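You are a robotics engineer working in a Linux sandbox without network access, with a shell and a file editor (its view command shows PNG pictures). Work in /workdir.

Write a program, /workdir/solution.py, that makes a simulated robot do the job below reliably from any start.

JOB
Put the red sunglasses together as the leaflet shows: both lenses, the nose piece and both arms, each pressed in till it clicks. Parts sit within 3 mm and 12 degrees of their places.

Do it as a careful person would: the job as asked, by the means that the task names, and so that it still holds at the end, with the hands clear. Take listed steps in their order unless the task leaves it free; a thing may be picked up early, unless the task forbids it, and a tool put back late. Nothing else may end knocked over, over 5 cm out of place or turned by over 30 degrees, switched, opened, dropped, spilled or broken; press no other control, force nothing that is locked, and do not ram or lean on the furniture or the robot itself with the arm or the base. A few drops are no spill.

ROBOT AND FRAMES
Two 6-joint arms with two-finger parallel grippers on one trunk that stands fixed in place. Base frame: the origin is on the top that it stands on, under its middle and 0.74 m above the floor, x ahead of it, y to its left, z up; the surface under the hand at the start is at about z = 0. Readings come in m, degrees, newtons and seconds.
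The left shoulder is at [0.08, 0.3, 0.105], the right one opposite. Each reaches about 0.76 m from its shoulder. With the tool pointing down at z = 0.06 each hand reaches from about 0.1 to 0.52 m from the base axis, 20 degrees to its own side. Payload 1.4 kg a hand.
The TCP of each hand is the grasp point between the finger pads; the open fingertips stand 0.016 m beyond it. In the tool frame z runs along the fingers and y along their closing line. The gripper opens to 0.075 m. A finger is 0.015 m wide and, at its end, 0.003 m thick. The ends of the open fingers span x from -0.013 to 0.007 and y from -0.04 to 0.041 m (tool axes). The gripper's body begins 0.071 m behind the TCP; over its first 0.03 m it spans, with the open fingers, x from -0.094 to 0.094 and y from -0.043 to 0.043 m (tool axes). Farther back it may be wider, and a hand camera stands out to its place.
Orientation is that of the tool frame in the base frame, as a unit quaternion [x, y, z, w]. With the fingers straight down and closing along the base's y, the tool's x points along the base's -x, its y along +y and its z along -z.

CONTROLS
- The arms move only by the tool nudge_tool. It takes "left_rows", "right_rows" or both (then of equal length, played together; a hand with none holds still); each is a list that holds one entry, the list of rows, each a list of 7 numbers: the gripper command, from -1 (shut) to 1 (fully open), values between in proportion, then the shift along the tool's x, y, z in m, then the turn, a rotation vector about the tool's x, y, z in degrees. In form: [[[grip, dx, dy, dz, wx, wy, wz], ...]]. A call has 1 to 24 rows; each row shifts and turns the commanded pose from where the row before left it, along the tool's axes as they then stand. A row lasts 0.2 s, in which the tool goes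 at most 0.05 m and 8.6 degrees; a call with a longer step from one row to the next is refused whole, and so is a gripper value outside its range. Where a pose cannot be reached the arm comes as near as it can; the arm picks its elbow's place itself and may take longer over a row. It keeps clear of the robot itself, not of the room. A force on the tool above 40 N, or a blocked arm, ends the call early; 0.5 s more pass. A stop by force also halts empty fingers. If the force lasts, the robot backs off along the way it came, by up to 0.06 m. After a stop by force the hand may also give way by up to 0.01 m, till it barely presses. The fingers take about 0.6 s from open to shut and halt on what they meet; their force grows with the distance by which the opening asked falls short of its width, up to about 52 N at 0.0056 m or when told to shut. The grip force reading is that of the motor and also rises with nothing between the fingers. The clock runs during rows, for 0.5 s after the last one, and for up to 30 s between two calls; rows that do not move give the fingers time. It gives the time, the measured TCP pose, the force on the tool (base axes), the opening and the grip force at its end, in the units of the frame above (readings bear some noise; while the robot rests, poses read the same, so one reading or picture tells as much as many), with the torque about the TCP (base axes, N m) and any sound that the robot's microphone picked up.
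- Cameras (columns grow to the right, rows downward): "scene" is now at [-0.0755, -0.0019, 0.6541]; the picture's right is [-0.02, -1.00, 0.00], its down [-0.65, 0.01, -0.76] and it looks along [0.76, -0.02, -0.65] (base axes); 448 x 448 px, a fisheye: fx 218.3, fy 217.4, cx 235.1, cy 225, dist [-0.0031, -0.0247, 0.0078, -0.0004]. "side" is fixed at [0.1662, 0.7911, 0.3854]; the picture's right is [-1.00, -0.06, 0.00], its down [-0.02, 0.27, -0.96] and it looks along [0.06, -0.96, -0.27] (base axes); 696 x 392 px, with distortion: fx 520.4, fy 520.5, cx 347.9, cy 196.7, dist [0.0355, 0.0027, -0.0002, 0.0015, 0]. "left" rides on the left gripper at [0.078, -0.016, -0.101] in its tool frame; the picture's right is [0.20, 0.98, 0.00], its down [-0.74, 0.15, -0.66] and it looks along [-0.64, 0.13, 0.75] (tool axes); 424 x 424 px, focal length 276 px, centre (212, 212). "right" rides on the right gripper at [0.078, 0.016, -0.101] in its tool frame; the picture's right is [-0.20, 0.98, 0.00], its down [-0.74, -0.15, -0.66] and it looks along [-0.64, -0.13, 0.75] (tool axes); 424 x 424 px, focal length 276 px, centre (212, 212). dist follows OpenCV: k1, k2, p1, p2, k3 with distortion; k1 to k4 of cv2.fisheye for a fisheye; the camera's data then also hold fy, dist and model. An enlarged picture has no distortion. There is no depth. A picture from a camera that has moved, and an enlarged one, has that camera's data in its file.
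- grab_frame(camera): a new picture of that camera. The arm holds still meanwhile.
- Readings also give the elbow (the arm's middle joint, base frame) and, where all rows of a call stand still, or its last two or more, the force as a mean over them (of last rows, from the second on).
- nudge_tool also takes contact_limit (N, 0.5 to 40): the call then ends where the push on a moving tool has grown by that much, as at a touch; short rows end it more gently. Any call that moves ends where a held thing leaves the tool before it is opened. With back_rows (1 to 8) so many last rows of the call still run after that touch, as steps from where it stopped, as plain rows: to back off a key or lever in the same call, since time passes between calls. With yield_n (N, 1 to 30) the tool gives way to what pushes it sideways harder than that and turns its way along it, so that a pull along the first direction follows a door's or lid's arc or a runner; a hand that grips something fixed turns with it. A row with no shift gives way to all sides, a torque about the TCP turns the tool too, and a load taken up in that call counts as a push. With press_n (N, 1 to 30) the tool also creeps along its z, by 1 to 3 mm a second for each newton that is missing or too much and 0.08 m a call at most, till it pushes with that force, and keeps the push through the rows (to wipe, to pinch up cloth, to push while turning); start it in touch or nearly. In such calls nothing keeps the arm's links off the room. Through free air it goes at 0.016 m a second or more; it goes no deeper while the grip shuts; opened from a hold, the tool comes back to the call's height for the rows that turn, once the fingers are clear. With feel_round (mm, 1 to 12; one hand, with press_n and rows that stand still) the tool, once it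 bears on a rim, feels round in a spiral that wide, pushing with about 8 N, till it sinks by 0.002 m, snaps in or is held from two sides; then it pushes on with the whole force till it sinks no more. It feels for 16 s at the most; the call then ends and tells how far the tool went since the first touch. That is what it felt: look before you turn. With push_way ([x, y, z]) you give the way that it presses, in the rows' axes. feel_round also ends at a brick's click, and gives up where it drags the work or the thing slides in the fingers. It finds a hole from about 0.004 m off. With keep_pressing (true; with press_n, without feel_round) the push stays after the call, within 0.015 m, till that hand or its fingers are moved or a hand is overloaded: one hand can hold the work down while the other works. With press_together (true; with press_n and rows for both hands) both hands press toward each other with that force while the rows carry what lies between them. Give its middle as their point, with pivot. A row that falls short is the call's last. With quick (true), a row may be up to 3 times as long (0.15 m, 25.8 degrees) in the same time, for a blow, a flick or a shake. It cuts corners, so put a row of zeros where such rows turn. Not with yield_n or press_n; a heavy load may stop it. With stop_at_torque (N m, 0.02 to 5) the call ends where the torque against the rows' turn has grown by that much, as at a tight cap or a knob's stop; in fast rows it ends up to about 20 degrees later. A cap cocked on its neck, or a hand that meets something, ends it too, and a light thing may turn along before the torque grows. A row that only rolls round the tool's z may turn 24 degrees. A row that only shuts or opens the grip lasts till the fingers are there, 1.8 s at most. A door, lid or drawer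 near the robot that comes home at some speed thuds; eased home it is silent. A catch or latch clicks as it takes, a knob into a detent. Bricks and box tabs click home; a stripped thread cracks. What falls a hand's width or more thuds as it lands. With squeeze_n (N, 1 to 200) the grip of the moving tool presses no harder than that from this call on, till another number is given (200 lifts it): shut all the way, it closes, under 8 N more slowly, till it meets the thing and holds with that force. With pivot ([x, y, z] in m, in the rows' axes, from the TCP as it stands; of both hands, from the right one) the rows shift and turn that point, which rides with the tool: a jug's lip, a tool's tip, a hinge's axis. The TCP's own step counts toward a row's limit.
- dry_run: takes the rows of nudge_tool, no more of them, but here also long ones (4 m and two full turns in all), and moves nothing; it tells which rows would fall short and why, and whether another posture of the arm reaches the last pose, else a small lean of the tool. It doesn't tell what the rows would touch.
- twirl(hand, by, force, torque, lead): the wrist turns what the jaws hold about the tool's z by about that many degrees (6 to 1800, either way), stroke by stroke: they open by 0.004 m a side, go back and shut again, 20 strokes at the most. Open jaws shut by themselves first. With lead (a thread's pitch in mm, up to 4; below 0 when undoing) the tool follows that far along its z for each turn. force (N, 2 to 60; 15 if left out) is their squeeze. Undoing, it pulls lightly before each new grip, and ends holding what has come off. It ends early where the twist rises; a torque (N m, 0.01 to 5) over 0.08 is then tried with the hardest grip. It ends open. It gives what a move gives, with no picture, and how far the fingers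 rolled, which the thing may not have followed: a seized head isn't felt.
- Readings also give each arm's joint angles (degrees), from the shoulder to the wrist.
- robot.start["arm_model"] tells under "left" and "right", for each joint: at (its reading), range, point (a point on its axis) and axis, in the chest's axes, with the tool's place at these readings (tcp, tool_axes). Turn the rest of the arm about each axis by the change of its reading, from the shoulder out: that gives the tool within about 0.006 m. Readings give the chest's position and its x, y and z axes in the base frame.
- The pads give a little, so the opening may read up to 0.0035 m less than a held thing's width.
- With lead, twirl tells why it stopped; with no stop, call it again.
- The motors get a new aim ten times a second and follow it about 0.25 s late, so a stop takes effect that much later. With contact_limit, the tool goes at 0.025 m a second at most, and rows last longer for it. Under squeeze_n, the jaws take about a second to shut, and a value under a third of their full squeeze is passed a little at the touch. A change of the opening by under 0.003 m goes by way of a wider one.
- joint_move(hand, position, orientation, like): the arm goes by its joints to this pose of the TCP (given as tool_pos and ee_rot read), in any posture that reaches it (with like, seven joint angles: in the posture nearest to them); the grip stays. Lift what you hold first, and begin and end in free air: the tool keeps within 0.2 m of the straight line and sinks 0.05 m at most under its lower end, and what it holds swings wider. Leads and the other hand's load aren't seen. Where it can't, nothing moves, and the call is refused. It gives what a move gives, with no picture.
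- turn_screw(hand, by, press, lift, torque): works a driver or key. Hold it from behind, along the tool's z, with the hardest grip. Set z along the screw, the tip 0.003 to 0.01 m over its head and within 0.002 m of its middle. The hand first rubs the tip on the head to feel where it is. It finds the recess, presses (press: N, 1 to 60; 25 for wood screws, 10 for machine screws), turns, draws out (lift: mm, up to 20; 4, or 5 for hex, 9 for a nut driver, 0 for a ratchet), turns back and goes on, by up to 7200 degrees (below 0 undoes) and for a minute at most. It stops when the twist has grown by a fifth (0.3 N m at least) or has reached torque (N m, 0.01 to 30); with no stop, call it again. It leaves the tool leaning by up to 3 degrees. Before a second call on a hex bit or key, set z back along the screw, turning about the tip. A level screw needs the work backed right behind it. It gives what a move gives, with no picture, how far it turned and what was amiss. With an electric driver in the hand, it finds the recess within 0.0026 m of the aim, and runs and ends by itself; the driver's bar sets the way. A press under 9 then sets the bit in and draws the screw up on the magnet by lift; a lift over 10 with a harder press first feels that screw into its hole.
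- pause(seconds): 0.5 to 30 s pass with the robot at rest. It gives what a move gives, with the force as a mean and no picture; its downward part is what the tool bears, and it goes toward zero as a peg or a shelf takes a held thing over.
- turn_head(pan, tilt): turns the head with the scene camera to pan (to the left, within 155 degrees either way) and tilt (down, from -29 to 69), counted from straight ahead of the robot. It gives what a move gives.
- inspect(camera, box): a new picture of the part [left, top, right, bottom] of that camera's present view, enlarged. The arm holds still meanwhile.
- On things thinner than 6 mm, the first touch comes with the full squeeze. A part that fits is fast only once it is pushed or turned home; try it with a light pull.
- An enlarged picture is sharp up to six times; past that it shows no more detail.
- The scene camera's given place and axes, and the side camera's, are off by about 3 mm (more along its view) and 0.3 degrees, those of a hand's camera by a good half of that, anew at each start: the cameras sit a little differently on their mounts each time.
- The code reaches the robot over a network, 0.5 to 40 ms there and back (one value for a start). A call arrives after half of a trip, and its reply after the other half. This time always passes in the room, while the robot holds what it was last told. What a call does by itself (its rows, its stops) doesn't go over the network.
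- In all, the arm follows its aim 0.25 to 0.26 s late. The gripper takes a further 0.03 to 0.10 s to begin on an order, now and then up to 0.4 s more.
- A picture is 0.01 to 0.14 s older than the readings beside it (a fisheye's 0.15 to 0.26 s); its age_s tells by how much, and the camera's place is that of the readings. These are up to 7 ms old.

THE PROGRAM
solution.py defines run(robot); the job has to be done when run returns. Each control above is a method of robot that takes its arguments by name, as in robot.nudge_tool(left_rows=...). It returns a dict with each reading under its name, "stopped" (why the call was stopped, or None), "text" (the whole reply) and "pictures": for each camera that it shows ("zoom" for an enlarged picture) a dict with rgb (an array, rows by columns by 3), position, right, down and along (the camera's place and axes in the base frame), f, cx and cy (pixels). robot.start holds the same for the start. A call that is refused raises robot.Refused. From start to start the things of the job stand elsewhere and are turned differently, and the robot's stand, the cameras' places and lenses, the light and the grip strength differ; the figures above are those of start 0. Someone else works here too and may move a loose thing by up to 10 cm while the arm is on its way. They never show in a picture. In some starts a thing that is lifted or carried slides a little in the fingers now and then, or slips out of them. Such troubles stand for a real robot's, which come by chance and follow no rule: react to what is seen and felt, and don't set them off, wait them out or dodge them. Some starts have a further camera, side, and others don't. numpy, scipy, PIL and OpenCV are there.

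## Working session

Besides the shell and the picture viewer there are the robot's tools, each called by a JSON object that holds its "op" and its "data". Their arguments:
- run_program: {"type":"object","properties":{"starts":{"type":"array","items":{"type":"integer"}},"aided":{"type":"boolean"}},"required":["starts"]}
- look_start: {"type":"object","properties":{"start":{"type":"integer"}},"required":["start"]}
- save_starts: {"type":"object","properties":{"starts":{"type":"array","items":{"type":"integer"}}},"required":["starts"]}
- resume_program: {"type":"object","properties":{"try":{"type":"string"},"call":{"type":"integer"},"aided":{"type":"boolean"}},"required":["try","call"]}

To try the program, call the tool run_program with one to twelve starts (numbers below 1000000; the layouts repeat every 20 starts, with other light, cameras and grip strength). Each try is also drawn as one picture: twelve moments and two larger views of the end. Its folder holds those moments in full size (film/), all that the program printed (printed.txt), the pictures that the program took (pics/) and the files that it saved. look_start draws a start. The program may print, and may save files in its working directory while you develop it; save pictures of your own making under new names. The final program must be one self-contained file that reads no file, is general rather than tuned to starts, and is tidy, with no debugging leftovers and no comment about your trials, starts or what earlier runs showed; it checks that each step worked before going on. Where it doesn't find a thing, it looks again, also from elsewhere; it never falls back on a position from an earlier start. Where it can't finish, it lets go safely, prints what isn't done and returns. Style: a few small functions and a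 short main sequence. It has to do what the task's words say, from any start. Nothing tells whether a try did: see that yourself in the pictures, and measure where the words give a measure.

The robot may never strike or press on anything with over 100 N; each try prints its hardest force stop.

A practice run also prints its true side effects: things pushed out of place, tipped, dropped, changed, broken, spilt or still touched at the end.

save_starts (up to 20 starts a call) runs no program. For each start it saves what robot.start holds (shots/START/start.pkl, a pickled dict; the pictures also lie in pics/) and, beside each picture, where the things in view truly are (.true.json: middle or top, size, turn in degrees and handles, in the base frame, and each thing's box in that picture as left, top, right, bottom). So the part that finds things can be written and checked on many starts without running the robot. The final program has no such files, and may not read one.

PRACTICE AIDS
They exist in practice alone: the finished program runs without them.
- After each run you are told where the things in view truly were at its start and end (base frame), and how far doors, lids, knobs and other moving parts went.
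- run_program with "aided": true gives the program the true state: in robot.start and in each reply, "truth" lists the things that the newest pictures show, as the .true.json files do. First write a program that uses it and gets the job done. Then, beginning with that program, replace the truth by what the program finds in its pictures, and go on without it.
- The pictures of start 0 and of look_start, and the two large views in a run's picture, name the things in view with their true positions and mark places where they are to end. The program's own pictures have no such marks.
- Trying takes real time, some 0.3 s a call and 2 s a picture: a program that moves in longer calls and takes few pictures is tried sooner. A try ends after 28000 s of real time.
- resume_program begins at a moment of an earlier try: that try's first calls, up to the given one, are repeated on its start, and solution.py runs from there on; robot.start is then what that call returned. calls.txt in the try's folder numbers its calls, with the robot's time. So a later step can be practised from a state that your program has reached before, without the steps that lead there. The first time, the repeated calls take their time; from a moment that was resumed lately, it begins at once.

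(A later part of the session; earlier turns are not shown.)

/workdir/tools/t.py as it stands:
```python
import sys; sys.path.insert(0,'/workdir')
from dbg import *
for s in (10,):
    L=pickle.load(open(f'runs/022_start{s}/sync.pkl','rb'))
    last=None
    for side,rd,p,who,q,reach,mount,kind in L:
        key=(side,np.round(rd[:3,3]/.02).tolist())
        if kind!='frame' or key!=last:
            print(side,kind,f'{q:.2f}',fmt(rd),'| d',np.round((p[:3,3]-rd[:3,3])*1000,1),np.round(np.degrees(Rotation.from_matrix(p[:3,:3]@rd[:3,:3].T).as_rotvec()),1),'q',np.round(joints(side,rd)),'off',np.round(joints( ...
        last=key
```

```bash
cd /workdir && cat src/c_sight.py src/d_kin.py src/g_things.py
```

```text
# ---------------------------------------------------------------- fitting shapes to pictures

def warmth(rgb):
    return (rgb[..., 0] - rgb[..., 1]) / (rgb[..., 0] + rgb[..., 1] + 10)


def redness(rgb):
    return np.clip(warmth(rgb), -0.15, 0.4) / 0.35


def woodiness(rgb):
    return np.clip(warmth(rgb), -0.15, 0.1) / 0.2


def brownness(rgb):
    return -np.minimum(abs(warmth(rgb) - 0.06), 0.2) / 0.13


def blueness(rgb):
    return np.clip((rgb[..., 2] + 3) / (rgb[..., :2].max(-1) + 3) - 0.75, -0.05, 0.3) / 0.2


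def shade(rgb):
    return np.log(np.percentile(rgb[..., 1], 70) / (rgb[..., 1] + 1))


def greyness(rgb):
    """Bluer than the board and the table, or colourless and in shade."""
    colourless = np.clip((0.11 - abs(warmth(rgb))) / 0.06, 0, 1)
    return np.minimum(blueness(rgb) + colourless * np.clip(2 * shade(rgb) - 1.1, 0, 1), 1.3)


def red_or_black(rgb):
    return np.maximum(redness(rgb), np.clip(2 * shade(rgb) - 1.7, -1, 1.1))


def darkness(rgb):
    return -rgb[..., 1] / 60


def is_green(rgb, by):
    return rgb[..., 1] > by * rgb[..., ::2].max(-1)


def colour_gain(picture, fallback):
    """Channel gains that undo the colour cast, judged by the green board if enough of it shows."""
    rgb = picture['rgb'][::3, ::3].astype(np.float32)
    board = rgb[is_green(rgb, 1.08)]
    return fallback if board.size < 0.15 * rgb.size else [0.75, 1, 0.73] / np.median(board / board[:, 1:2], axis=0)


def camera_pose(picture):
    axes = Rotation.from_matrix(np.c_[picture['right'], picture['down'], picture['along']])
    return pose(picture['position'], axes.as_matrix())


class View:
    """A picture and the pose that it was taken from."""

    def __init__(self, picture, camera=None, gain=1):
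        self.picture, self.gain = picture, gain
        self.rgb = cv2.GaussianBlur((picture['rgb'] * gain).astype(np.float32), (0, 0), 0.8)
        self.camera = camera_pose(picture) if camera is None else camera
        self.f, self.centre = picture['f'], np.array([picture['cx'], picture['cy']]) - 0.5
        self.size = np.array(self.rgb.shape[1::-1])
        self.hidden = np.zeros(self.rgb.shape[:2], bool)

    def crop(self, point, radius):
        """The part of the view within so many millimetres of a point."""
        half = radius * self.scale(pose(point))
        (u0, v0), (u1, v1) = np.clip(self.pixels(point) + [[-half], [half]], [[0, 0], [8, 8]], self.size - [[8], [0]]).astype(int)
        picture = dict(self.picture, rgb=self.picture['rgb'][v0:v1, u0:u1], cx=self.picture['cx'] - u0, cy=self.picture['cy'] - v0)
        part = View(picture, self.camera, self.gain)
        part.hidden = self.hidden[v0:v1, u0:u1]
        return part

    def pixels(self, points):
        local = (points - self.camera[:3, 3]) @ self.camera[:3, :3]
        flat = local[..., :2] / np.maximum(local[..., 2:], MM)
        if self.picture.get('model') == 'fisheye':
            radius = norm(flat, axis=-1, keepdims=True) + 1e-9
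            angle = np.arctan(radius)
            flat = flat / radius * angle * np.polyval([*self.picture['dist'][::-1], 1], angle ** 2)
        return flat * self.f + self.centre

    def on_level(self, pixels, z):
        """The points at height z that an undistorted picture shows at these pixels."""
        rays = np.insert((pixels - self.centre) / self.f, 2, 1, axis=-1) @ self.camera[:3, :3].T
        return self.camera[:3, 3] + rays * (z - self.camera[2, 3]) / rays[..., 2:]

    def share(self, points):
        """How much of a thing, given by its points, lies within the picture."""
        return np.mean((abs(self.pixels(points) / self.size - 0.5) < 0.5).all(1))

    def depth(self, points):
        return (points - self.camera[:3, 3]) @ self.camera[:3, 2]

    def scale(self, m):
        """Pixels per millimetre at this pose."""
        return self.f * MM / max(self.depth(m[:3, 3]), 20 * MM)

    def draw(self, shape, m):
        """The shape's mask, and the pairs of model points where its surface turns out of sight."""
        mask, folds = np.zeros(self.hidden.shape, np.uint8), []
        for grid in shape:
            here = self.pixels(place(m, grid))
            beside = np.roll(here, -1, 1)
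            a, b = beside[1:] - here[:-1], here[1:] - beside[:-1]
            front = a[..., 0] * b[..., 1] < a[..., 1] * b[..., 0]
            quads = np.stack([here[:-1], beside[:-1], beside[1:], here[1:]], 2)[front]
            for quad in np.round(np.clip(quads, -1e4, 1e4) * 16).astype(np.int32):
                cv2.fillConvexPoly(mask, quad, 1, shift=4)
            for axis, ends in enumerate((np.roll(grid, -1, 1)[:-1], grid[1:])):
                fold = front != np.roll(front, 1, axis)
                folds.append(np.stack([grid[:-1][fold], ends[fold]], 1))
        return mask, np.concatenate(folds)

    def hide(self, shape, m, margin=0.7):
        """Ignore what this shape covers, with a margin in millimetres."""
        if self.depth(place(m, corners(shape))).min() > 10 * MM:
            size = 2 * int(margin * self.scale(m) + 1.5) + 1
            self.hidden |= cv2.dilate(self.draw(shape, m)[0], np.ones((size, size))) > 0

    def hide_hull(self, points):
        mask, points = np.zeros(self.hidden.shape, np.uint8), points[self.depth(points) > 10 * MM]
        if len(points) > 2:
            self.hidden |= cv2.fillConvexPoly(mask, cv2.convexHull(np.clip(self.pixels(points), -1e4, 1e4).astype(np.int32)), 1) > 0

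    def outline(self, shape, m, spacing=2.5):
        """Model points on the visible outline, and its outward normals in the picture."""
        mask, folds = self.draw(shape, m)
        along = np.diff(self.pixels(place(m, folds)), axis=1)[:, 0]
        length = np.minimum(norm(along, axis=1), 2000)
        total = np.cumsum(length)
        marks = np.arange(spacing / 2, length.sum(), spacing)
        k = np.searchsorted(total, marks)
        points = folds[k, 1] + (folds[k, 0] - folds[k, 1]) * ((total[k] - marks) / length[k])[:, None]
        normals = along[k, ::-1] * [1, -1] / norm(along[k], axis=1, keepdims=True)
        at = self.pixels(place(m, points))
        ahead, behind = (sample(mask, at + d * normals, 0) for d in (1.8, -1.8))
        normals[ahead > 0] *= -1
        keep = (ahead != behind) & (at > 3).all(1) & (at < self.size - 4).all(1) & ~sample(self.hidden, at, 0)
        return points[keep], normals[keep]


def sample(image, pixels, order=1):
    return map_coordinates(image, [pixels[..., 1], pixels[..., 0]], order=order, mode='nearest')


def find_edges(view, colour, at, normals, reach):
    """How far along each normal the colour ends, in pixels, and whether it clearly does."""
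    steps = np.arange(-reach - 2, reach + 2.01, 0.5)
    profile = sample(colour, at[:, None] + steps[:, None] * normals[:, None])
    fall, steps = profile[:, :-6] - profile[:, 6:], steps[3:-3]
    peaks = (fall[:, 1:-1] >= fall[:, :-2]) & (fall[:, 1:-1] > fall[:, 2:])
    k = np.argmax(peaks * np.minimum(fall[:, 1:-1], 0.8) * np.exp(-(steps[1:-1] / reach) ** 2), 1)
    rows = np.arange(len(at))
    a, b, c = (fall[rows, k + i] for i in range(3))
    distance = steps[k + 1] + np.clip(0.25 * (a - c) / np.minimum(a - 2 * b + c, -1e-6), -0.5, 0.5)
    return distance, peaks[rows, k] & (b > 0.2) & ~sample(view.hidden, at + distance[:, None] * normals, 0)


def fit(shape, tint, guess, views, doubt, reaches=(3, 2, 1.2, 0.7, 0.4, 0.4), start=None, axes=None):
    """Refine a pose by the outline. Returns it, and the share of the outline that the pictures bear out.

    doubt: how far the guess may be off (mm, degrees) along and about the axes, by default the base's through its middle."""
    axes = pose(place(guess, corners(shape).mean(0))) if axes is None else axes
    inner, colours = inv(axes) @ guess, [tint(view.rgb) for view in views]
    shape, m = moved(shape, inner), axes if start is None else start @ inv(inner)
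    stiffness = 1 / (doubt * UNITS) ** 2
    for reach in reaches:
        matches = []
        for view, colour in zip(views, colours):
            points, normals = view.outline(shape, m)
            at, pixels = view.pixels(place(m, points)), max(2.5, reach * view.scale(m))
            distance, found = find_edges(view, colour, at, normals, pixels)
            matches.append((view, points, normals, at + distance[:, None] * normals, found, pixels))
        for _ in range(3):
            lhs, rhs, agree = np.diag(stiffness), -stiffness * offset(axes, m), []
            for view, points, normals, edges, found, pixels in matches:
                gaps = [((view.pixels(place(m @ twist(step), points)) - edges) * normals).sum(1)
                        for step in np.eye(7, 6, -1) * 1e-5]
                slope = (np.array(gaps[1:]) - gaps[0]) / 1e-5
                weight = found / (1 + (gaps[0] / (pixels / 4)) ** 2) / pixels ** 2
                lhs, rhs = lhs + slope * weight @ slope.T, rhs - slope * weight @ gaps[0]
                agree.append(found & (abs(gaps[0]) < 0.5 * pixels))
            m = m @ twist(np.linalg.solve(lhs, rhs))
    agree = np.concatenate(agree)
    return m @ inner, agree.sum() / max(len(agree), 40)


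def slide(shape, tint, guesses, views, reach, axes=None):
    """Move each guess to where its outline best meets the colour's edges. Returns the poses, the most convincing first.

    They move by up to reach millimetres along two axes, by default across the view."""
    middle, count = place(guesses[0], corners(shape).mean(0)), 2j * int(reach * views[0].scale(guesses[0]) + 1) + 1j
    grid = np.moveaxis(np.mgrid[-1:1:count, -1:1:count], 0, -1)
    steps = reach * MM * grid @ (views[0].camera[:3, :2] if axes is None else axes).T
    votes, voters = np.zeros((len(guesses), *grid.shape[:2])), np.full(len(guesses), 10)
    for view in views:
        shifts, blur = view.pixels(middle + steps) - view.pixels(middle), max(1.0, 0.6 * view.scale(guesses[0]))
        span = int(abs(shifts).max()) + 1
        slopes = np.stack(np.gradient(cv2.GaussianBlur(tint(view.rgb), (0, 0), blur))[::-1], -1) * ~view.hidden[..., None] * blur
        slopes = np.pad(slopes / np.hypot(norm(slopes, axis=-1, keepdims=True), 0.15), ((span,), (span,), (0,)))
        for i, guess in enumerate(guesses):
            points, normals = view.outline(shape, guess, 4)
            tally = np.zeros((2 * span + 1, 2 * span + 1))
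            for (u, v), normal in zip(np.round(view.pixels(place(guess, points))).astype(int), normals.astype(np.float32)):
                tally -= slopes[v:v + 2 * span + 1, u:u + 2 * span + 1] @ normal
            votes[i] += sample(tally, shifts + span)
            voters[i] += len(points)
    votes = (votes / voters[:, None, None] - 0.02 * (grid ** 2).sum(-1)).reshape(len(guesses), -1)
    return [pose(steps.reshape(-1, 3)[votes[i].argmax()]) @ guesses[i] for i in np.argsort(-votes.max(1))]


# ---------------------------------------------------------------- the robot's build

WRIST = shift(43.3, 0, 166.7)
UPPER_ARM, FOREARM, ELBOW_BEND, WRIST_LINK = 264.0, 252.2, 13.76, 73.8
LOWEST, HIGHEST = np.array([-140, -80, 8, -85, -80, -115]), np.array([140, 112, 165, 86, 80, 115])


def links(side, q):
    """Poses of the shoulder, the elbow, the wrist and the tool at these joint angles."""
    shoulder = shift(60, 300 * side, 105) @ turn('z', q[0]) @ shift(20)
    elbow = shoulder @ turn('y', q[1]) @ shift(z=UPPER_ARM)
    wrist = elbow @ turn('y', q[2] - ELBOW_BEND) @ shift(z=FOREARM) @ turn('y', q[3] + ELBOW_BEND) @ shift(z=WRIST_LINK)
    return shoulder, elbow, wrist, wrist @ turn('XZ', -q[4], -q[5]) @ WRIST


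def joints(side, tool):
    """The joint angles that put the tool at this pose."""
    x, y, z = (tool @ inv(WRIST))[:3, 3] / MM - [60, 300 * side, 105]
    swing = np.degrees(np.arctan2(y, x))
    pitch, lean, roll = Rotation.from_matrix((turn('z', -swing) @ tool @ DOWN)[:3, :3]).as_euler('YXZ', degrees=True)
    out = np.hypot(x, y) - 20 + WRIST_LINK * np.sin(np.radians(pitch))
    up = z + WRIST_LINK * np.cos(np.radians(pitch))
    bend = np.arccos(np.clip((out ** 2 + up ** 2 - UPPER_ARM ** 2 - FOREARM ** 2) / (2 * UPPER_ARM * FOREARM), -1, 1))
    lift = np.degrees(np.arctan2(out, up) - np.arctan2(FOREARM * np.sin(bend), UPPER_ARM + FOREARM * np.cos(bend)))
    bend = np.degrees(bend) + ELBOW_BEND * (bend > 0)
    return np.array([swing, lift, bend, 180 + pitch - lift - bend, lean, roll])


# ---------------------------------------------------------------- the things of the job

def filled(shape, spacing=4):
    """Points all over a shape's surface, about so many millimetres apart."""
    points = []
    for grid in shape:
        count = int(norm(np.diff(grid, axis=0), axis=2).max() / MM / spacing * 2) + 2
        rings = np.linspace(grid[:-1], grid[1:], count).reshape(-1, *grid.shape[1:])
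        count = int(norm(grid - np.roll(grid, 1, 1), axis=2).max() / MM / spacing * 2) + 2
        points.append(np.linspace(rings, np.roll(rings, 1, 1), count).reshape(-1, 3))
    return thinned(np.concatenate(points), spacing)


class Kind:
    """How a sort of thing looks, and in which attitudes it can lie on a level surface."""

    def __init__(self, name, shape, tint, attitudes=(np.eye(4),), yaws=range(0, 360, 15)):
        self.name, self.shape, self.tint, self.yaws = name, shape, tint, yaws
        self.points = filled(shape)
        self.middle = (self.points.min(0) + self.points.max(0)) / 2
        self.radius = norm(self.points - self.middle, axis=1).max() / MM
        self.rests = [pose(-place(m, self.middle) * [1, 1, 0] - place(m, self.points).min(0) * [0, 0, 1]) @ m for m in attitudes]


class Thing:
    """A thing at a pose. lean: by how many degrees its tilt is in doubt; block: what it stands in."""

    def __init__(self, kind, at, lean=1.0, block=None):
        self.kind, self.pose, self.lean, self.block = kind, at, lean, block
        self.shape = temple_shape(BLOCK_DEPTH) if block else kind.shape

    @property
    def middle(self):
        return place(self.pose, self.kind.middle)

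    @property
    def points(self):
        return place(self.pose, self.kind.points)

    @property
    def balls(self):
        return balls_on(self.kind.points[~in_rims(self.kind.points, 0.5)] if self.kind is FRAME else self.kind.points, self.pose)

    @property
    def leans(self):
        return max(rest[2, :3] @ self.pose[2, :3] for rest in self.kind.rests) < np.cos(np.radians(5))

    @property
    def as_gripped(self):
        """The pose that grips refer to: a lens is taken as if it lay level."""
        if self.kind is not LENS:
            return self.pose
        return pose((*self.middle[:2], self.points[:, 2].min())) @ turn('z', heading(self.pose))

    def lies_on(self, other):
        return KDTree(other.points[:, :2]).query(self.points[:, :2])[0].min() < 2 * MM


def in_rims(points, margin):
    """Which of these points, given in the frame's axes, lie within the rims or so many millimetres round them."""
    x, y = abs(points[..., 0]) / MM, abs(points[..., 1]) / MM
    return (x / (24 + margin)) ** 3 + (abs(y - 34.4) / (30 + margin)) ** 3 < 1


FRAME = Kind('frame', frame_shape(), redness)
BLOCK = Kind('block', block_shape(), woodiness, yaws=range(0, 180, 15))
STAND = Kind('stand', [solid([(oval(15, 15), z) for z in (-14, -1)])], darkness)
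LENS = Kind('lens', lens_shape(), brownness, yaws=range(0, 180, 15))
NOSE = Kind('nose piece', nose_shape(), greyness, [np.eye(4), turn('x', 180)] + [turn('zx', -a * 6.7, a * 90) for a in (1, -1)])
TEMPLE = Kind('arm', temple_shape(), red_or_black, [turn('x', 90), turn('x', -90)], range(0, 360, 6))
LOOKALIKES = {FRAME: (LENS, NOSE, TEMPLE, BLOCK, STAND), LENS: (LENS,), NOSE: (STAND,), TEMPLE: (FRAME, TEMPLE), BLOCK: ()}
STAND_HEIGHT, BLOCK_FLOOR, BLOCK_DEPTH, RIM_HEIGHT = 14, 4, 26, 5.85

# entry: the height over the seat at which a part meets the frame; clear: a place over the seat where it shows against
# the board; play: how far off it may be and still find its way in. In millimetres.
Seat = namedtuple('Seat', 'name kind pose entry clear play')
SEATS = [Seat('left lens', LENS, shift(0, 34.4, 1.5), 4.4, (0, 0, 30), 1.7),
         Seat('right lens', LENS, shift(0, -34.4, 1.5), 4.4, (0, 0, 30), 1.7),
         Seat('nose piece', NOSE, shift(8, 0, 5.85), 6.65, (20, 0, 40), 1.3),
         Seat('left arm', TEMPLE, shift(7.9, 68.3, 4.9), 10.1, (0, 0, 26), 1.0),
         Seat('right arm', TEMPLE, shift(7.9, -68.3, 4.9), 10.1, (0, 0, 26), 1.0)]


def pinch(tips, tilt):
    """The tool's pose with the lowest corners of its fingertips at this pose, tilted about its closing line."""
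    return tips @ DOWN @ shift(z=-7.5 * abs(np.sin(np.radians(tilt)))) @ turn('y', tilt) @ shift(z=-16)


class Grip:
    """A way to hold a part: the tool's pose in the part's frame, the widths held and opened to, and a price.

    final: whether the part can be fitted in it; give: how many millimetres higher it still catches; skews: turns from
    which shutting the jaws brings the part into it; roll: how the part is tipped when it is set down."""

    def __init__(self, tool, width, opening, price, final, give, skews=(0,), roll=np.eye(4)):
        self.pose, self.width, self.opening, self.price = tool, width, opening, price
        self.final, self.give, self.skews, self.roll = final, give, skews, roll


def span(points, tool):
    """The width in millimetres of what the shutting jaws would meet of these points."""
    x, y, z = place(inv(tool), points).T / MM
    between_pads = y[(abs(x) < 8) & (z < 15)]
    return np.ptp(between_pads) if len(between_pads) else 0


def lens_grips():
    """Across the short way or, to get it out of a corner, any other way."""
    grips = []
    for yaw, opening, price in ((90, 54, 0), (-90, 54, 0), (90, 46, 4), (70, 54, 8), (110, 54, 8), (45, 60, 12), (135, 60, 12),
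                                (0, 60, 6), (20, 60, 10), (160, 60, 10)):
        tool = pinch(shift(z=0.3) @ turn('z', yaw), 0)
        grips.append(Grip(tool, span(corners(LENS.shape), tool) - 0.8, opening, price, not price, 7, (0, 180)))
    return grips


def nose_grips():
    """Across the head: upright or tilted, with the jaws wide or narrow. Only one way round can the camera see the wings."""
    return [Grip(pinch(shift(z=4 - abs(tilt) / 20) @ turn('z', yaw), tilt), 13.2, opening, (34 - opening + abs(tilt)) / 3,
                 yaw == 0, 4 - abs(tilt) / 12, skews)
            for yaw, tilt in itertools.product((0, 180), (0, 15, -15, 28, -28))
            for opening, skews in ((34, (0, 15, -15, 30, -30)), (24, (0,)))]


def rolling_grips():
    """Endways, for a nose piece that has fallen over: upright to turn it round, or tilted one way to take it and the
    other way to let it topple onto its next face."""
    grips = []
    for rest, yaw, tilt in itertools.product(NOSE.rests[1:], (90, -90), (0, 30, -30)):
        take, leave = (inv(rest) @ pinch(shift(z=1.5) @ turn('z', yaw), angle) for angle in (tilt, -1.07 * tilt))
        tipped = rest @ leave @ inv(take)
        lands = max(NOSE.rests, key=lambda other: other[2, :3] @ tipped[2, :3])
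        if lands[2, 2] >= rest[2, 2]:
            roll = inv(lands) @ pose(-place(tipped, NOSE.points).min(0) * [0, 0, 1]) @ tipped
            grips.append(Grip(take, 26.3, 40, 10, False, 4, roll=roll))
    return grips


def temple_grips():
    """Across the flat of a standing arm; across the edges of one that lies, leaning far over its tip."""
    standing = [Grip(pinch(shift(-3, 0, 69) @ turn('z', yaw), tilt), 4.6, 60, yaw / 20 - tilt / 3, True, 1)
                for yaw in (0, 180) for tilt in (0, -10, -20)]
    return standing + [Grip(pinch(shift(z=62) @ turn('zxz', -90, 90, yaw) @ shift(z=-2.55), tilt), 8.5, 30, 30 + tilt / 3, True, 1.5)
                       for yaw in (0, 180) for tilt in (-35, -27)]


GRIPS = {LENS: lens_grips(), NOSE: nose_grips() + rolling_grips(), TEMPLE: temple_grips()}
SQUEEZE = {LENS: 20, NOSE: 30, TEMPLE: 40}
```

```bash
cd /workdir && cat src/e_hand.py src/f_route.py src/h_survey.py
```

```text
def hull(points):
    """A convex body: its corner points and its bounding planes."""
    body, axes = ConvexHull(points), np.r_[np.eye(3), -np.eye(3)]
    box = np.c_[axes, -(points @ axes.T).max(0)]
    return points[body.vertices], np.unique(np.round(np.r_[body.equations, box], 4), axis=0)


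def brick(x0, x1, y0, y1, z0, z1):
    return np.array(list(itertools.product((x0, x1), (y0, y1), (z0, z1)))) * MM


def hand_bodies(side, width):
    """Convex bodies round the fingers, the rail, the motor and the camera, in the tool frame."""
    bodies, half = [], width / 2
    for s in (-1, 1):
        levels = [brick(x0, 8, s * half, s * (half + thick), z, z)
                  for x0, thick, z in ((-8, 3, 16), (-33, 9, -14), (-66, 23, -45), (-92, 25, -52), (-92, 25, -75))]
        bodies += [np.concatenate(levels[i:i + 2]) for i in range(4)]
    motor = corners([solid([(oval(31, 31, count=12), z) for z in (-190, -80)], shift(-43))])
    camera = brick(68, 102, -17 * side - 17, -17 * side + 17, -126, -88)
    stalk = brick(-20, 80, -17 * side - 7, 7 * side, -125, -106)
    return bodies + [brick(-94, 10, -44, 44, -105, -58), motor, camera, stalk]


def covered(points, spacing=10):
    """Points all over the convex body round these, about so many millimetres apart."""
    weights = np.array([(a, b, 16 - a - b) for a in range(17) for b in range(17 - a)]) / 16
    return thinned((weights @ points[ConvexHull(points).simplices]).reshape(-1, 3), spacing)


def thinned(points, spacing):
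    return points[np.unique(np.round(points / MM / spacing), axis=0, return_index=True)[1]]


def rod(a, b, radius, step=8):
    """Balls (x, y, z, radius) along a line; radius and step in millimetres."""
    count = int(norm(np.subtract(b, a)) / MM / step) + 2
    return np.c_[np.linspace(a, b, count), np.full(count, radius * MM)]


def balls_on(points, m, radius=1.0):
    return np.c_[place(m, points), np.full(len(points), radius * MM)]


class Room:
    """What a hand must keep clear of: balls round the things, and the surface underneath."""

    def __init__(self, side, width, balls, floor, load=None):
        self.side, self.balls, self.floor = side, balls, floor
        bodies = [hull(points) for points in hand_bodies(side, width) + ([] if load is None else [load])]
        self.points = np.concatenate([points for points, _ in bodies])
        self.planes = np.concatenate([planes for _, planes in bodies])
        self.firsts = np.cumsum([0] + [len(planes) for _, planes in bodies[:-1]])
        self.low, self.high = self.points.min(0), self.points.max(0)

    def gap(self, tool):
        """The distance from the hand to the nearest thing, in millimetres, up to 35."""
        centres, radii = place(inv(tool), self.balls[:, :3]), self.balls[:, 3:]
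        near = (np.maximum(self.low - centres, centres - self.high) < radii + 35 * MM).all(1)
        depths = self.planes[:, :3] @ centres[near].T + self.planes[:, 3:]
        return (np.maximum.reduceat(depths, self.firsts) - radii[near].T).min(initial=35 * MM) / MM

    def height(self, tool):
        points = place(tool, self.points)
        return (points[:, 2] - self.floor(points)).min() / MM

    def free(self, tool):
        return min(self.gap(tool), self.height(tool))


class Hand:
    """One arm. Its true pose is the reading, amended by what its camera has shown of the joints' and the survey's errors."""

    def __init__(self, robot, name):
        self.robot, self.name, self.side = robot, name, 1 if name == 'left' else -1
        self.reply, self.grip, self.heard = robot.start, 1.0, ''
        self.picture, self.gain = robot.start['pictures'][name], 1
        self.load = self.hold = self.origin = None
        self.chance = np.random.default_rng(0)
        self.errors, self.certainty = np.zeros(9), np.diag(1 / np.array([1.4, 0.7, 0.7, 2.2, 1.4, 1.8, 4, 4, 1]) ** 2)
        self.correction, self.evidence = np.eye(4), None
        self.home = np.minimum(joints(self.side, self.reading), HIGHEST - 6)
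        self.mount = inv(self.reading) @ camera_pose(self.picture)

    @property
    def reading(self):
        rotation = Rotation.from_quat(self.reply[self.name + '_ee_rot']).as_matrix()
        return pose(self.reply[self.name + '_tool_pos'], rotation)

    @property
    def pose(self):
        return self.correction @ self.model(joints(self.side, self.reading), self.errors)

    @property
    def width(self):
        return self.reply[self.name + '_width'] / MM

    @property
    def camera(self):
        return self.pose @ self.mount

    def model(self, q, errors):
        return shift(*errors[6:]) @ links(self.side, q + errors[:6])[3]

    def angles(self, tool):
        """The joint readings with which the tool truly has this pose."""
        return joints(self.side, inv(self.correction @ shift(*self.errors[6:])) @ tool) - self.errors[:6]

    def correct(self, error, point, turned=False):
        """Take it that the hand truly is where this transform would move it, as seen at a point."""
        self.correction = error @ self.correction
        weights = np.repeat([1, 1.3 * turned], 3) / max(1, norm(point - self.camera[:3, 3]) / 0.17) ** 2
        self.evidence = joints(self.side, self.reading), self.pose, point, weights

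    def learn(self):
        """Before leaving a place, turn the correction made there into knowledge of the lasting errors."""
        if self.evidence:
            q, true, point, weights = self.evidence
            misfits = [offset(pose(point), self.model(q, self.errors + step) @ inv(true) @ pose(point)) for step in np.eye(10, 9, -1) / 100]
            misfits = np.array(misfits) * weights / UNITS
            slope = (misfits[1:] - misfits[0]) * 100
            self.certainty += slope @ slope.T
            self.errors = self.errors - np.linalg.solve(self.certainty, slope @ misfits[0])
        self.correction, self.evidence = np.eye(4), None

    def reaches(self, tool, spare=0.0):
        q = self.angles(tool)
        if (q < LOWEST + spare).any() or (q > HIGHEST - spare).any():
            return False
        shoulder, elbow, _, _ = links(self.side, q)
        own_arm = np.r_[rod(shoulder[:3, 3], elbow[:3, 3], 0, 20), rod(shoulder[:3, 3] * [0.75, 1, 0], shoulder[:3, 3], 0, 20)]
        ends = place(tool, np.array([[85, -17 * self.side, -107], [0, 0, 0], [-70, 0, -70], [-10, 0, -70]]) * MM)
        return (norm(own_arm[:, None, :3] - ends, axis=2) > np.array([62, 60, 85, 85]) * MM).all()

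    def play(self, rows, **options):
        for i in range(0, len(rows), 24):
            self.reply = self.robot.nudge_tool(**{self.name + '_rows': [rows[i:i + 24]]}, **options)
            self.heard += ' '.join(line for line in self.reply['text'].splitlines() if line.startswith('heard'))
            emptied = 'left the tool' in str(self.reply['stopped'])
            if self.load and (emptied or self.width < self.hold.width - 4):
                lost, self.load = self.load, None
                raise Trouble(f'the {lost.kind.name} slipped out')
            if (self.reply['stopped'] and not emptied) or 'out of reach' in self.reply['text']:
                raise Trouble(f'the {self.name} hand was stopped')

    def trace(self, path):
        """Go through these true poses, one a row."""
        aims = [self.reading] + [links(self.side, self.angles(tool))[3] for tool in path]
        steps = [offset(a, b) for a, b in zip(aims, aims[1:])]
        self.play([[self.grip, *step[:3].tolist(), *np.degrees(step[3:]).tolist()] for step in steps])

    def move(self, goal, mm):
        """Go straight to a pose, by this many millimetres a row."""
        self.trace(between(self.pose, goal, mm, 7))

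    def settle(self, goal, mm, within=0.6):
        for _ in range(4):
            self.move(goal, mm)
            distance, angle = apart(self.pose, goal)
            if distance < within and angle < 1:
                return
        if distance > 5:
            raise Trouble(f'the {self.name} hand fell short')

    def rise(self, mm):
        self.settle(raised(self.pose, mm), 4, within=3)

    def jaws(self, width, **options):
        """Open or shut to a width in millimetres."""
        self.grip = float(np.clip(width / 37.5 - 1, -1, 1))
        self.play([[self.grip, 0, 0, 0, 0, 0, 0]] * 3, **options)

    def press(self, force):
        """Creep straight down till the push reaches this force."""
        self.play([[self.grip, 0, 0, 0, 0, 0, 0]] * 8, press_n=force, push_way=(-self.pose[2, :3]).tolist())

    def look(self, points, margin=5):
        """A picture from this hand's camera, enlarged round the points."""
        picture = enlarge(self.robot, self.name, View(self.picture, self.camera), points, margin)
        self.gain = colour_gain(picture, self.gain)
        return picture

    def limbs(self):
        """Rows of balls along the upper arm, the forearm and the wrist."""
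        shoulder, elbow, wrist, _ = (m[:3, 3] for m in links(self.side, joints(self.side, self.pose)))
        bend = wrist - WRIST_LINK * MM * self.pose[:3, 2]
        return [rod(shoulder * [0.75, 1, 0], shoulder, 55, 20), rod(shoulder, elbow, 45, 20), rod(elbow, bend, 45, 20), rod(bend, wrist, 60, 20)]

    def balls(self):
        """Balls round the arm, with the berth that the robot keeps between its arms."""
        skin = np.concatenate([covered(points, 16) for points in hand_bodies(self.side, self.width)])
        return np.concatenate([balls_on(skin, self.pose, 26), *self.limbs()])

    def mask_in(self, view, own=False, arm=False):
        view.hide(finger_shape(self.width, whole=True), self.pose)
        bodies = hand_bodies(self.side, self.width)
        for points in [bodies[3], *bodies[7:9 if own else None]]:
            view.hide_hull(place(self.pose, points))
        for balls in self.limbs() if arm else []:
            view.hide_hull(np.concatenate([ball[:3] + np.r_[np.eye(3), -np.eye(3)] * ball[3] for ball in balls]))

    def find_mount(self):
        """The camera sits a little off its nominal place: measure that by the open fingertips."""
        fingers = finger_shape(self.width)
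        view = View(self.look(place(self.pose, corners(fingers))), self.camera)
        seen, _ = fit(fingers, darkness, self.pose, [view], (5, 5, 5, 0.01, 0.01, 0.01), (4, 3, 2, 1, 0.7, 0.7))
        self.mount = inv(seen) @ view.camera


def enlarge(robot, name, view, points, margin):
    """An enlarged picture of what lies round the points in a camera's whole view; margin in millimetres."""
    at = view.pixels(points)
    low, high = np.clip([at.min(0), at.max(0)], 0, view.size)
    distance = norm(points.mean(0) - view.camera[:3, 3])
    half = np.clip((high - low).max() / 2 + margin * MM / distance * view.f, view.size.max() / 12, view.size.min() / 2)
    middle = np.clip((low + high) / 2, half, view.size - half)
    box = [int(round(value)) for value in (*(middle - half), *(middle + half))]
    return robot.inspect(camera=name, box=box)['pictures']['zoom']


def plan_route(hand, goal, room, margin):
    """Poses to pass through on straight lines that stay in reach and clear of everything."""
    start = hand.pose
    ends = [(end, room.gap(end), room.height(end)) for end in (start, goal)]

    def allowed(tool):
        away = [0.3 * apart(end, tool)[0] - 1.5 for end, _, _ in ends]
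        gap = min(margin, *(end[1] + more for end, more in zip(ends, away)))
        height = min(margin, *(end[2] + more for end, more in zip(ends, away)))
        return room.gap(tool) > gap and room.height(tool) > height and (hand.reaches(tool, -1.5 * (away[1] < 6)) or away[0] < 3)

    def is_open(a, b):
        return all(allowed(tool) for tool in between(a, b, 9, 4)[::-1])

    if is_open(start, goal):
        return [goal]
    nodes, known, chance = [start, goal], {}, hand.chance
    first, last = joints(hand.side, start), joints(hand.side, goal)
    nodes += [tool for tool in (shift(z=up) @ end for end in (start, goal) for up in (30, 60)) if allowed(tool)]
    for spread in (0.7, 1.0, 1.5, 2.0):
        for _ in range(120):
            q = first + (last - first) * chance.uniform(-0.1, 1.1) + spread * chance.normal(0, [12, 14, 14, 16, 4, 25])
            tool = links(hand.side, q)[3]
            if tool[2, 3] < 0.28 and tool[0, 3] < 0.47 and hand.reaches(tool, 2) and allowed(tool):
                nodes.append(tool)
        marks = np.array([place(tool, np.eye(4, 3) * 0.1).ravel() for tool in nodes])
        cost = norm(marks[:, None] - marks, axis=2) + 0.05
        for _ in range(150):
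            for edge in (edge for edge, fine in known.items() if not fine):
                cost[edge] = 0
            before = dijkstra(cost, indices=0, return_predecessors=True)[1]
            path = [1]
            while before[path[0]] >= 0:
                path.insert(0, before[path[0]])
            if path[0] != 0:
                break
            for edge in zip(path, path[1:]):
                if edge not in known:
                    known[edge] = is_open(nodes[edge[0]], nodes[edge[1]])
                if not known[edge]:
                    break
            else:
                return [nodes[i] for i in path[1:]]
    raise Trouble(f'no clear way for the {hand.name} hand')


def follow(hand, route):
    for tool in route:
        hand.settle(tool, 25, within=4)


def travel(hand, goal, room):
    if max(apart(hand.pose, goal)) > 4:
        hand.learn()
        follow(hand, plan_route(hand, goal, room, 14))


# ---------------------------------------------------------------- finding things

def overview(robot):
    """The work area as one large view from the head, pieced together from enlarged pictures."""
    whole = View(robot.grab_frame(camera='scene')['pictures']['scene'])
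    camera = pose(whole.camera[:3, 3]) @ turn('xzy', 180, -90, -30)
    picture = dict(rgb=np.zeros((720, 1300, 3), np.uint8), f=1000, cx=650, cy=360)
    ground = View(picture, camera).on_level(np.moveaxis(np.mgrid[:720, :1300][::-1], 0, -1), 0)
    best = np.zeros((720, 1300))
    for x, y in itertools.product((140, 370), (260, 0, -260)):
        tile = View(enlarge(robot, 'scene', whole, place(shift(x, y), brick(-130, 130, -145, 145, 0, 0)), 0))
        at = tile.pixels(ground).astype(np.float32)
        inside = np.minimum(at, tile.size - 1 - at).min(2)
        picture['rgb'][inside > best] = cv2.remap(tile.picture['rgb'], at, None, cv2.INTER_LINEAR)[inside > best]
        best = np.maximum(best, inside)
    view = View(picture, camera, colour_gain(picture, 1))
    view.hidden = best < 2
    return view


def find_board(view):
    """The board's pose, with x away from the robot, and half its length and width."""
    outlines, _ = cv2.findContours((is_green(view.rgb, 1.2) & ~view.hidden).astype(np.uint8), cv2.RETR_EXTERNAL, cv2.CHAIN_APPROX_NONE)
    if not outlines:
        raise Trouble('the board is not to be seen')
    edge = view.on_level(max(outlines, key=cv2.contourArea)[:, 0], BOARD_TOP)
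    middle, _, angle = cv2.minAreaRect((edge[:, :2] / MM).astype(np.float32))
    board = shift(*middle, BOARD_TOP / MM) @ turn('z', (angle + 45) % 90 - 45)
    return board, abs(place(inv(board), edge)[:, :2]).max(0)


def blobs(view, kind, level):
    """The middles of the patches of about this kind's size that stand out by its colour."""
    size = int(2.4 * min(kind.radius, 35) * view.scale(pose(view.on_level(view.size / 2, level))))
    colour = (blueness if kind is NOSE else kind.tint)(view.rgb).astype(np.float32)
    patches = (cv2.morphologyEx(colour, cv2.MORPH_TOPHAT, np.ones((size, size))) > 0.6) & ~view.hidden
    _, _, sizes, middles = cv2.connectedComponentsWithStats(cv2.morphologyEx(patches.astype(np.uint8), cv2.MORPH_OPEN, np.ones((3, 3))))
    spots = view.on_level(middles[1:], level)
    return [spot for spot, area in zip(spots, sizes[1:, cv2.CC_STAT_AREA])
            if view.depth(spot) > 0 and 0.06 < area / (kind.radius * view.scale(pose(spot))) ** 2 < 4]


def recognise(view, kind, spot, level, close):
    """The pose in which a thing of this kind, lying on this level near the spot, best explains the view, and how well.

    In a close view it may also lean or lie higher."""
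    view, results = view.crop(spot, 2 * kind.radius + 10), []
    tilts = [np.eye(4)] + [turn('zxz', -bearing, 24 * 16 / kind.radius, bearing) for bearing in range(0, 360, 45) if close]
    doubt, reaches = ((8, 8, 6, 8, 8, 10), (3, 2, 1.5, 1, 0.7, 0.7)) if close else ((5, 5, 0.2, 0.5, 0.5, 10), (3, 2, 1.5, 1.5))

    def grounded(m, middle):
        height = (place(m, kind.middle) - place(m, kind.points).min(0))[2]
        return pose(view.on_level(view.pixels(middle), level + height) - place(m, kind.middle)) @ m

    for rest in kind.rests:
        guesses = [grounded(tilt @ turn('z', yaw) @ rest, spot) for tilt in tilts for yaw in kind.yaws]
        for guess in slide(kind.shape, kind.tint, guesses, [view], 0.6 * kind.radius)[:6 if close else 3]:
            m, quality = fit(kind.shape, kind.tint, grounded(guess, place(guess, kind.middle)), [view], doubt, reaches)
            results.append((m, quality - 0.08 * (rest is not kind.rests[0])))
    m, quality = max(results, key=lambda result: result[1])
    m = right_way_round(view, m) if close and kind is NOSE else m
    return grounded(m, place(m, kind.middle)) if place(m, kind.points)[:, 2].min() < level + 2.5 * MM else m, quality


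def right_way_round(view, m):
    """A nose piece's outline hardly tells its ends apart: go by whether the end in sight shows the hole."""
    flip = shift(z=14) @ turn('x', 180)
    eye = place(inv(m), view.camera[:3, 3])
    facing = m if eye[2] > 0 else m @ flip
    hole, ring = (np.median(sample(view.rgb[..., 1], view.pixels(place(facing, np.insert(oval(r, r), 2, 14, 1) * MM)))) for r in (1.2, 4.3))
    return m if abs(eye[2]) < 0.35 * norm(eye) else facing @ flip if hole < 0.7 * ring else facing


def standing_arm(view, block):
    """The arm that stands in this block, if there is one."""
    shape, foot = temple_shape(BLOCK_DEPTH), block.pose @ shift(z=BLOCK_FLOOR)
    view = view.crop(place(foot, TEMPLE.middle), 90)
    fits = [fit(shape, TEMPLE.tint, foot @ turn('z', yaw), [view], (1, 1, 0.2, 2, 2, 1), (6, 4, 2.5, 2.5), axes=foot) for yaw in (0, 180)]
    m, quality = max(fits, key=lambda result: result[1])
    return Thing(TEMPLE, m, block=block) if quality > 0.45 else None
```

```bash
cd /workdir && cat dev.py tools/wrapper.py tools/plantest.py; cat /tmp/t.py
```

```text
"""Development wrapper: runs core with tracing."""
import sys,time,traceback
sys.path.insert(0,'/workdir')
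import core
from dbg import *
S=dict(n=0,robot=None,calls=0,t=0)
_fit=core.fit
def fit(shape,tint,guess,views,doubt,*a,**k):
    m,q=_fit(shape,tint,guess,views,doubt,*a,**k); who=sys._getframe(1)
    name=who.f_code.co_name
    if name=='recognise' and who.f_locals.get('close'): S['close']=views
    if name=='nearby': name='sight_load'; who=sys._getframe(3)
    if name.startswith(('sight','check')):
        S['n']+=1; h=who.f_locals.get('hand'); tag=f"{S['n']:03d}_{name[6:]}"
        if name!='sight_frame' or q<.75 or doubt[0]>4: print(f"   {tag} {h.name[0]} q{q:.2f}",off(guess,m))
        if name!='sight_frame' or q<.75 or doubt[0]>4:
            ims=[]
            for v in views:
                im=overlay(v,[(shape,m)],1); im[v.hidden]=im[v.hidden]*.75+[0,0,50]; ims.append(im)
            cv2.imwrite(tag+'.jpg',np.hstack(ims)[...,::-1])
    return m,q
core.fit=fit
_rec=core.recognise
def recognise(view,kind,spot,level,close):
    m,q=_rec(view,kind,spot,level,close)
    if close:
        S['n']+=1; tag=f"{S['n']:03d}_close"; print(f"   {tag} {kind.name} q{q:.2f} {fmt(m)}"); cv2.imwrite(tag+'.jpg',overlay(view,[(kind.shape,m)],1)[...,::-1])
    return m,q
core.recognise=recognise
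def trace(name,after=None):
    f=getattr(core,name)
    def g(*a,**k):
        h=next((x for x in a if isinstance(x,Hand)),None)
        if not after: print(f"[{S['calls']} t{S['t']:.0f}] {name}",h.name if h else '',*[x.name for x in a if isinstance(x,Seat)])
        r=f(*a,**k)
        if after: print(f"[{S['calls']} t{S['t']:.0f}] {name}",after(r,h,a))
        return r
    setattr(core,name,g)
for n in ('fit_part','set_down','back_off','hover'): trace(n)
_take=core.take
def take_(b,thing,how):
    try: _take(b,thing,how)
    except Trouble: print(f'   take failed: width {how.hand.width:.1f} want {how.grip.width:.1f}'); raise
take_.__name__='take'; core.take=take_
trace('plan',lambda p,h,a:f"{p.hand.name} grip {GRIPS[a[1].kind].index(p.grip)} skew {p.skew} at {fmt(a[1].pose)} stop {p.stop is not None and fmt(p.stop)}")
trace('look_closely',lambda r,h,a:'; '.join(f"{t.kind.name} {fmt(t.pose)}" for t in a[0].loose if not t.block))
trace('take',lambda r,h,a:f"w {a[2].hand.width:.1f} held {off(inv(a[2].hand.hold.pose),a[2].hand.load.pose)}")
trace('go_and_watch',lambda r,h,a:f"{h.name} {fmt(h.pose)}")
trace('clicks',lambda r,h,a:f"{a[1]} {r} {h.heard} F {h.reply[h.name+'_ft_force']} {fmt(h.pose)}")
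def seen(r,h,a):
    b=a[0]; return f'{r} err '+off(b.frame.pose@b.empty[0].pose,carried(h).pose)+' held '+off(inv(h.hold.pose),h.load.pose)
trace('sight_load',seen)
_route=core.plan_route
def route(hand,goal,room,margin):
    try: return _route(hand,goal,room,margin)
    except Trouble:
        print('   no route',hand.name,fmt(hand.pose),'->',fmt(goal),'gap',round(room.gap(hand.pose)),round(room.gap(goal)),'height',round(room.height(hand.pose)),'reach',hand.reaches(hand.pose),hand.reaches(goal),np.round(hand.angles(hand.pose)))
        dump('noroute'); raise
core.plan_route=route
def dump(name,**extra):
    b=S['bench']; d=dict(board=b.board,half=b.half,lists={k:[(t.kind.name,t.pose,t.lean,b.fixtures.index(t.block) if t.block else None) for t in v] for k,v in dict(frame=[b.frame],fixtures=b.fixtures,loose=b.loose,seated=b.seated,hints=b.hints).items()},empty=[s.name for s in b.empty],
        hands=[{k:v for k,v in vars(h).items() if k not in ('robot','load','hold','origin','reply')}|dict(reply={k:v for k,v in h.reply.items() if k!='pictures'},load=h.load and (h.load.kind.name,h.load.pose)) for h in b.hands])
    pickle.dump(d|dict(extra=extra),open(name+'.pkl','wb'))
def undump(path):
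    d=pickle.load(open(path,'rb')); K={k.name:k for k in (FRAME,BLOCK,STAND,LENS,NOSE,TEMPLE)}; b=Bench.__new__(Bench); b.board,b.half,b.misses=d['board'],d['half'],[]
    for k,v in d['lists'].items(): setattr(b,k,[Thing(K[n],p,l,None if i is None else b.fixtures[i]) for n,p,l,i in v])
    b.extra=d.get('extra'); b.frame=b.frame[0]; b.empty=[s for s in SEATS if s.name in d['empty']]; b.hands=[]
    for v in d['hands']:
        h=Hand.__new__(Hand); vars(h).update(v); h.load=h.load and Thing(K[h.load[0]],h.load[1]); b.hands.append(h)
    return b
_view=Bench.view; PICS={}
def view_(b,h,p,t=None): PICS[h.name]=p; return _view(b,h,p,t)
Bench.view=view_
_sl=core.sight_load
def sl(b,h,reach,*a):
    before=h.load.pose; r=_sl(b,h,reach,*a); dump(f"load_{h.load.kind.name[:4]}_{S['n']:03d}",pics=dict(PICS),hand=h.name,before=before,hold=h.hold.pose,reach=reach); return r
core.sight_load=sl
_plan=core.plan
def plan_(b,t,s):
    try: return _plan(b,t,s)
    except Trouble: dump('noplan'); raise
core.plan=plan_
_survey=Bench.survey
def survey(b):
    S['bench']=b; _survey(b); print(f"[{S['calls']}] survey",'; '.join(f"{t.kind.name} {np.round(t.pose[:3,3]*1000)} {heading(t.pose):.0f}" for t in [b.frame]+b.loose),'hints',[(t.kind.name,np.round(t.middle*1000)) for t in b.hints])
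Bench.survey=survey
_correct=Hand.correct; LOG=[]
def correct(h,e,*a,**k):
    _correct(h,e,*a,**k); fr=sys._getframe(1); LOG.append((h.side,h.reading,h.pose,fr.f_code.co_name,fr.f_locals.get('quality'),fr.f_locals.get('reach'),h.mount,getattr(fr.f_locals.get('thing'),'kind',FRAME).name))
Hand.correct=correct
class Spy:
    def __init__(s,r): s.r=r; s.start=r.start; s.Refused=r.Refused
    def __getattr__(s,n):
        f=getattr(s.r,n)
        def g(**k):
            r=f(**k); S['calls']+=1; S['t']=r.get('t',S['t'])
            extra=[l for l in r['text'].split('\n') if l.startswith('heard') or 'out of reach' in l]
            if r.get('stopped') or extra: print(f"[{S['calls']}] !!",n,r.get('stopped'),extra,r.get('left_ft_force'),r.get('right_ft_force'))
            return r
        return g
def run(robot):
    t=time.process_time()
    try: core.run(Spy(robot))
    except Exception: print(traceback.format_exc()[-900:])
    pickle.dump(LOG,open('sync.pkl','wb'))
    print('calls',S['calls'],'t',S['t'],'cpu',round(time.process_time()-t))
def dropping(seats,least,most,stop=True,tilt=0,seed=0,up=(0,15)):
    """practice only: let one part fall once, least..most mm short of its seat"""
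    def go(robot):
        rng=np.random.default_rng(int(robot.start['pictures']['scene']['rgb'].sum())+seed)
        name=seats[rng.integers(len(seats))]; todo=[name]; f,tk=core.fit_part,core.take
        def fp(b,s):
            f(b,s)
            if s.name==name and stop: print('All five: stopping after',name); b.empty.clear()
        def take(b,thing,how):
            tk(b,thing,how); seat=b.empty[0]; h=how.hand
            if seat.name in todo and how.stop is None:
                todo.clear(); goal=b.frame.pose@seat.pose; d=(thing.middle-goal[:3,3])*[1,1,0]
                d=d/norm(d)*rng.uniform(least,most)+rng.normal(0,5,3)*[1,1,0]
                at=shift(*d)@shift(z=seat.clear[2]+rng.uniform(*up))@goal@turn('zxy',rng.normal(0,8),*rng.uniform(-tilt,tilt+1e-6,2))
                core.travel(h,at@inv(h.load.pose),b.room(h)); print('DROPPED',name,off(goal,carried(h).pose))
                h.load=None; h.jaws(h.width+10); h.jaws(0); raise Trouble('practice drop')
        core.fit_part,core.take=fp,take; quiet(robot)
    return go
def quiet(robot):
    import contextlib,io
    with open('log.txt','w',buffering=1) as f, contextlib.redirect_stdout(f): run(robot)
    L=open('log.txt').read().split('\n')
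    print('\n'.join([l[:110] for l in L if l.startswith(('Setback','Not fit','calls','DROPPED')) and 'practice' not in l or 'Error' in l or 'Trouble:' in l][-7:]))
import sys; sys.path.insert(0,'/workdir')
from dev import quiet as run
"""offline: plans for all parts on saved surveys, and for made-up fallen parts"""
import sys; sys.path.insert(0,'/workdir/tools')
from fake import *
def show(b,t,seat):
    t0=time.time()
    try: p=plan(b,t,seat); r=f"{p.hand.name[0]} g{GRIPS[t.kind].index(p.grip)} s{p.skew} {'stop' if p.stop is not None else ''}"
    except Trouble as e: r='NONE'
    return f"{r} ({time.time()-t0:.0f}s)"
if __name__=='__main__':
  for s in map(int,sys.argv[1:]):
    b=Bench(R(load(s))); b.survey(); out=[]
    for seat in SEATS:
        c=[t for t in b.loose+b.hints if t.kind is seat.kind]; goal=b.frame.pose@seat.pose
        t=min(c,key=lambda t:norm(t.middle-goal[:3,3])); out.append(show(b,t,seat))
        if t in b.loose: b.loose.remove(t)
        b.seated.append(Thing(seat.kind,goal))
    print(s,' | '.join(out))
import sys,glob; sys.path.insert(0,'/workdir')
import dev
from dev import *
core.fit=dev._fit
rng=np.random.default_rng(0)
for kind,pat in ((NOSE,'nose'),(LENS,'lens')):
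 for d in sorted(glob.glob('runs/037_start*')):
    fs=sorted(glob.glob(d+f'/load_{pat}*.pkl'))
    if len(fs)<2: continue
    for slid in (0,1):
      E=[]; load=None
      for f in fs[:(6 if kind is NOSE else 3)-3*slid*(kind is NOSE)]:
        b=undump(f); h=[x for x in b.hands if x.name==b.extra['hand']][0]
        views=[dev._view(b,e,b.extra['pics'][e.name],h.load) for e in ((h,b.other(h)) if kind is NOSE else (h,))]
        pads,taken=h.pose@shift(z=10),h.pose@inv(b.extra['hold'])
        if load is None:
            load=b.extra['before']; P=shift(z=10)
            if slid: load=P@shift(rng.uniform(-4,4),0,rng.uniform(-4,4))@turn('y',rng.uniform(-12,12))@inv(P)@load
            o=offset(taken,h.pose@load)/UNITS; E.append([o[0],o[2],o[4],0])
        m,q=find_in_jaws(kind,h.pose@load,views,pads)
        if q>.5: load=inv(h.pose)@m
        o=offset(taken,h.pose@load)/UNITS; E.append([o[0],o[2],o[4],q])
      print(pat,d[-2:],' | '.join(f"{a:4.1f} {b_:4.1f} {c:4.1f} q{q:.2f}" for a,b_,c,q in E))
```

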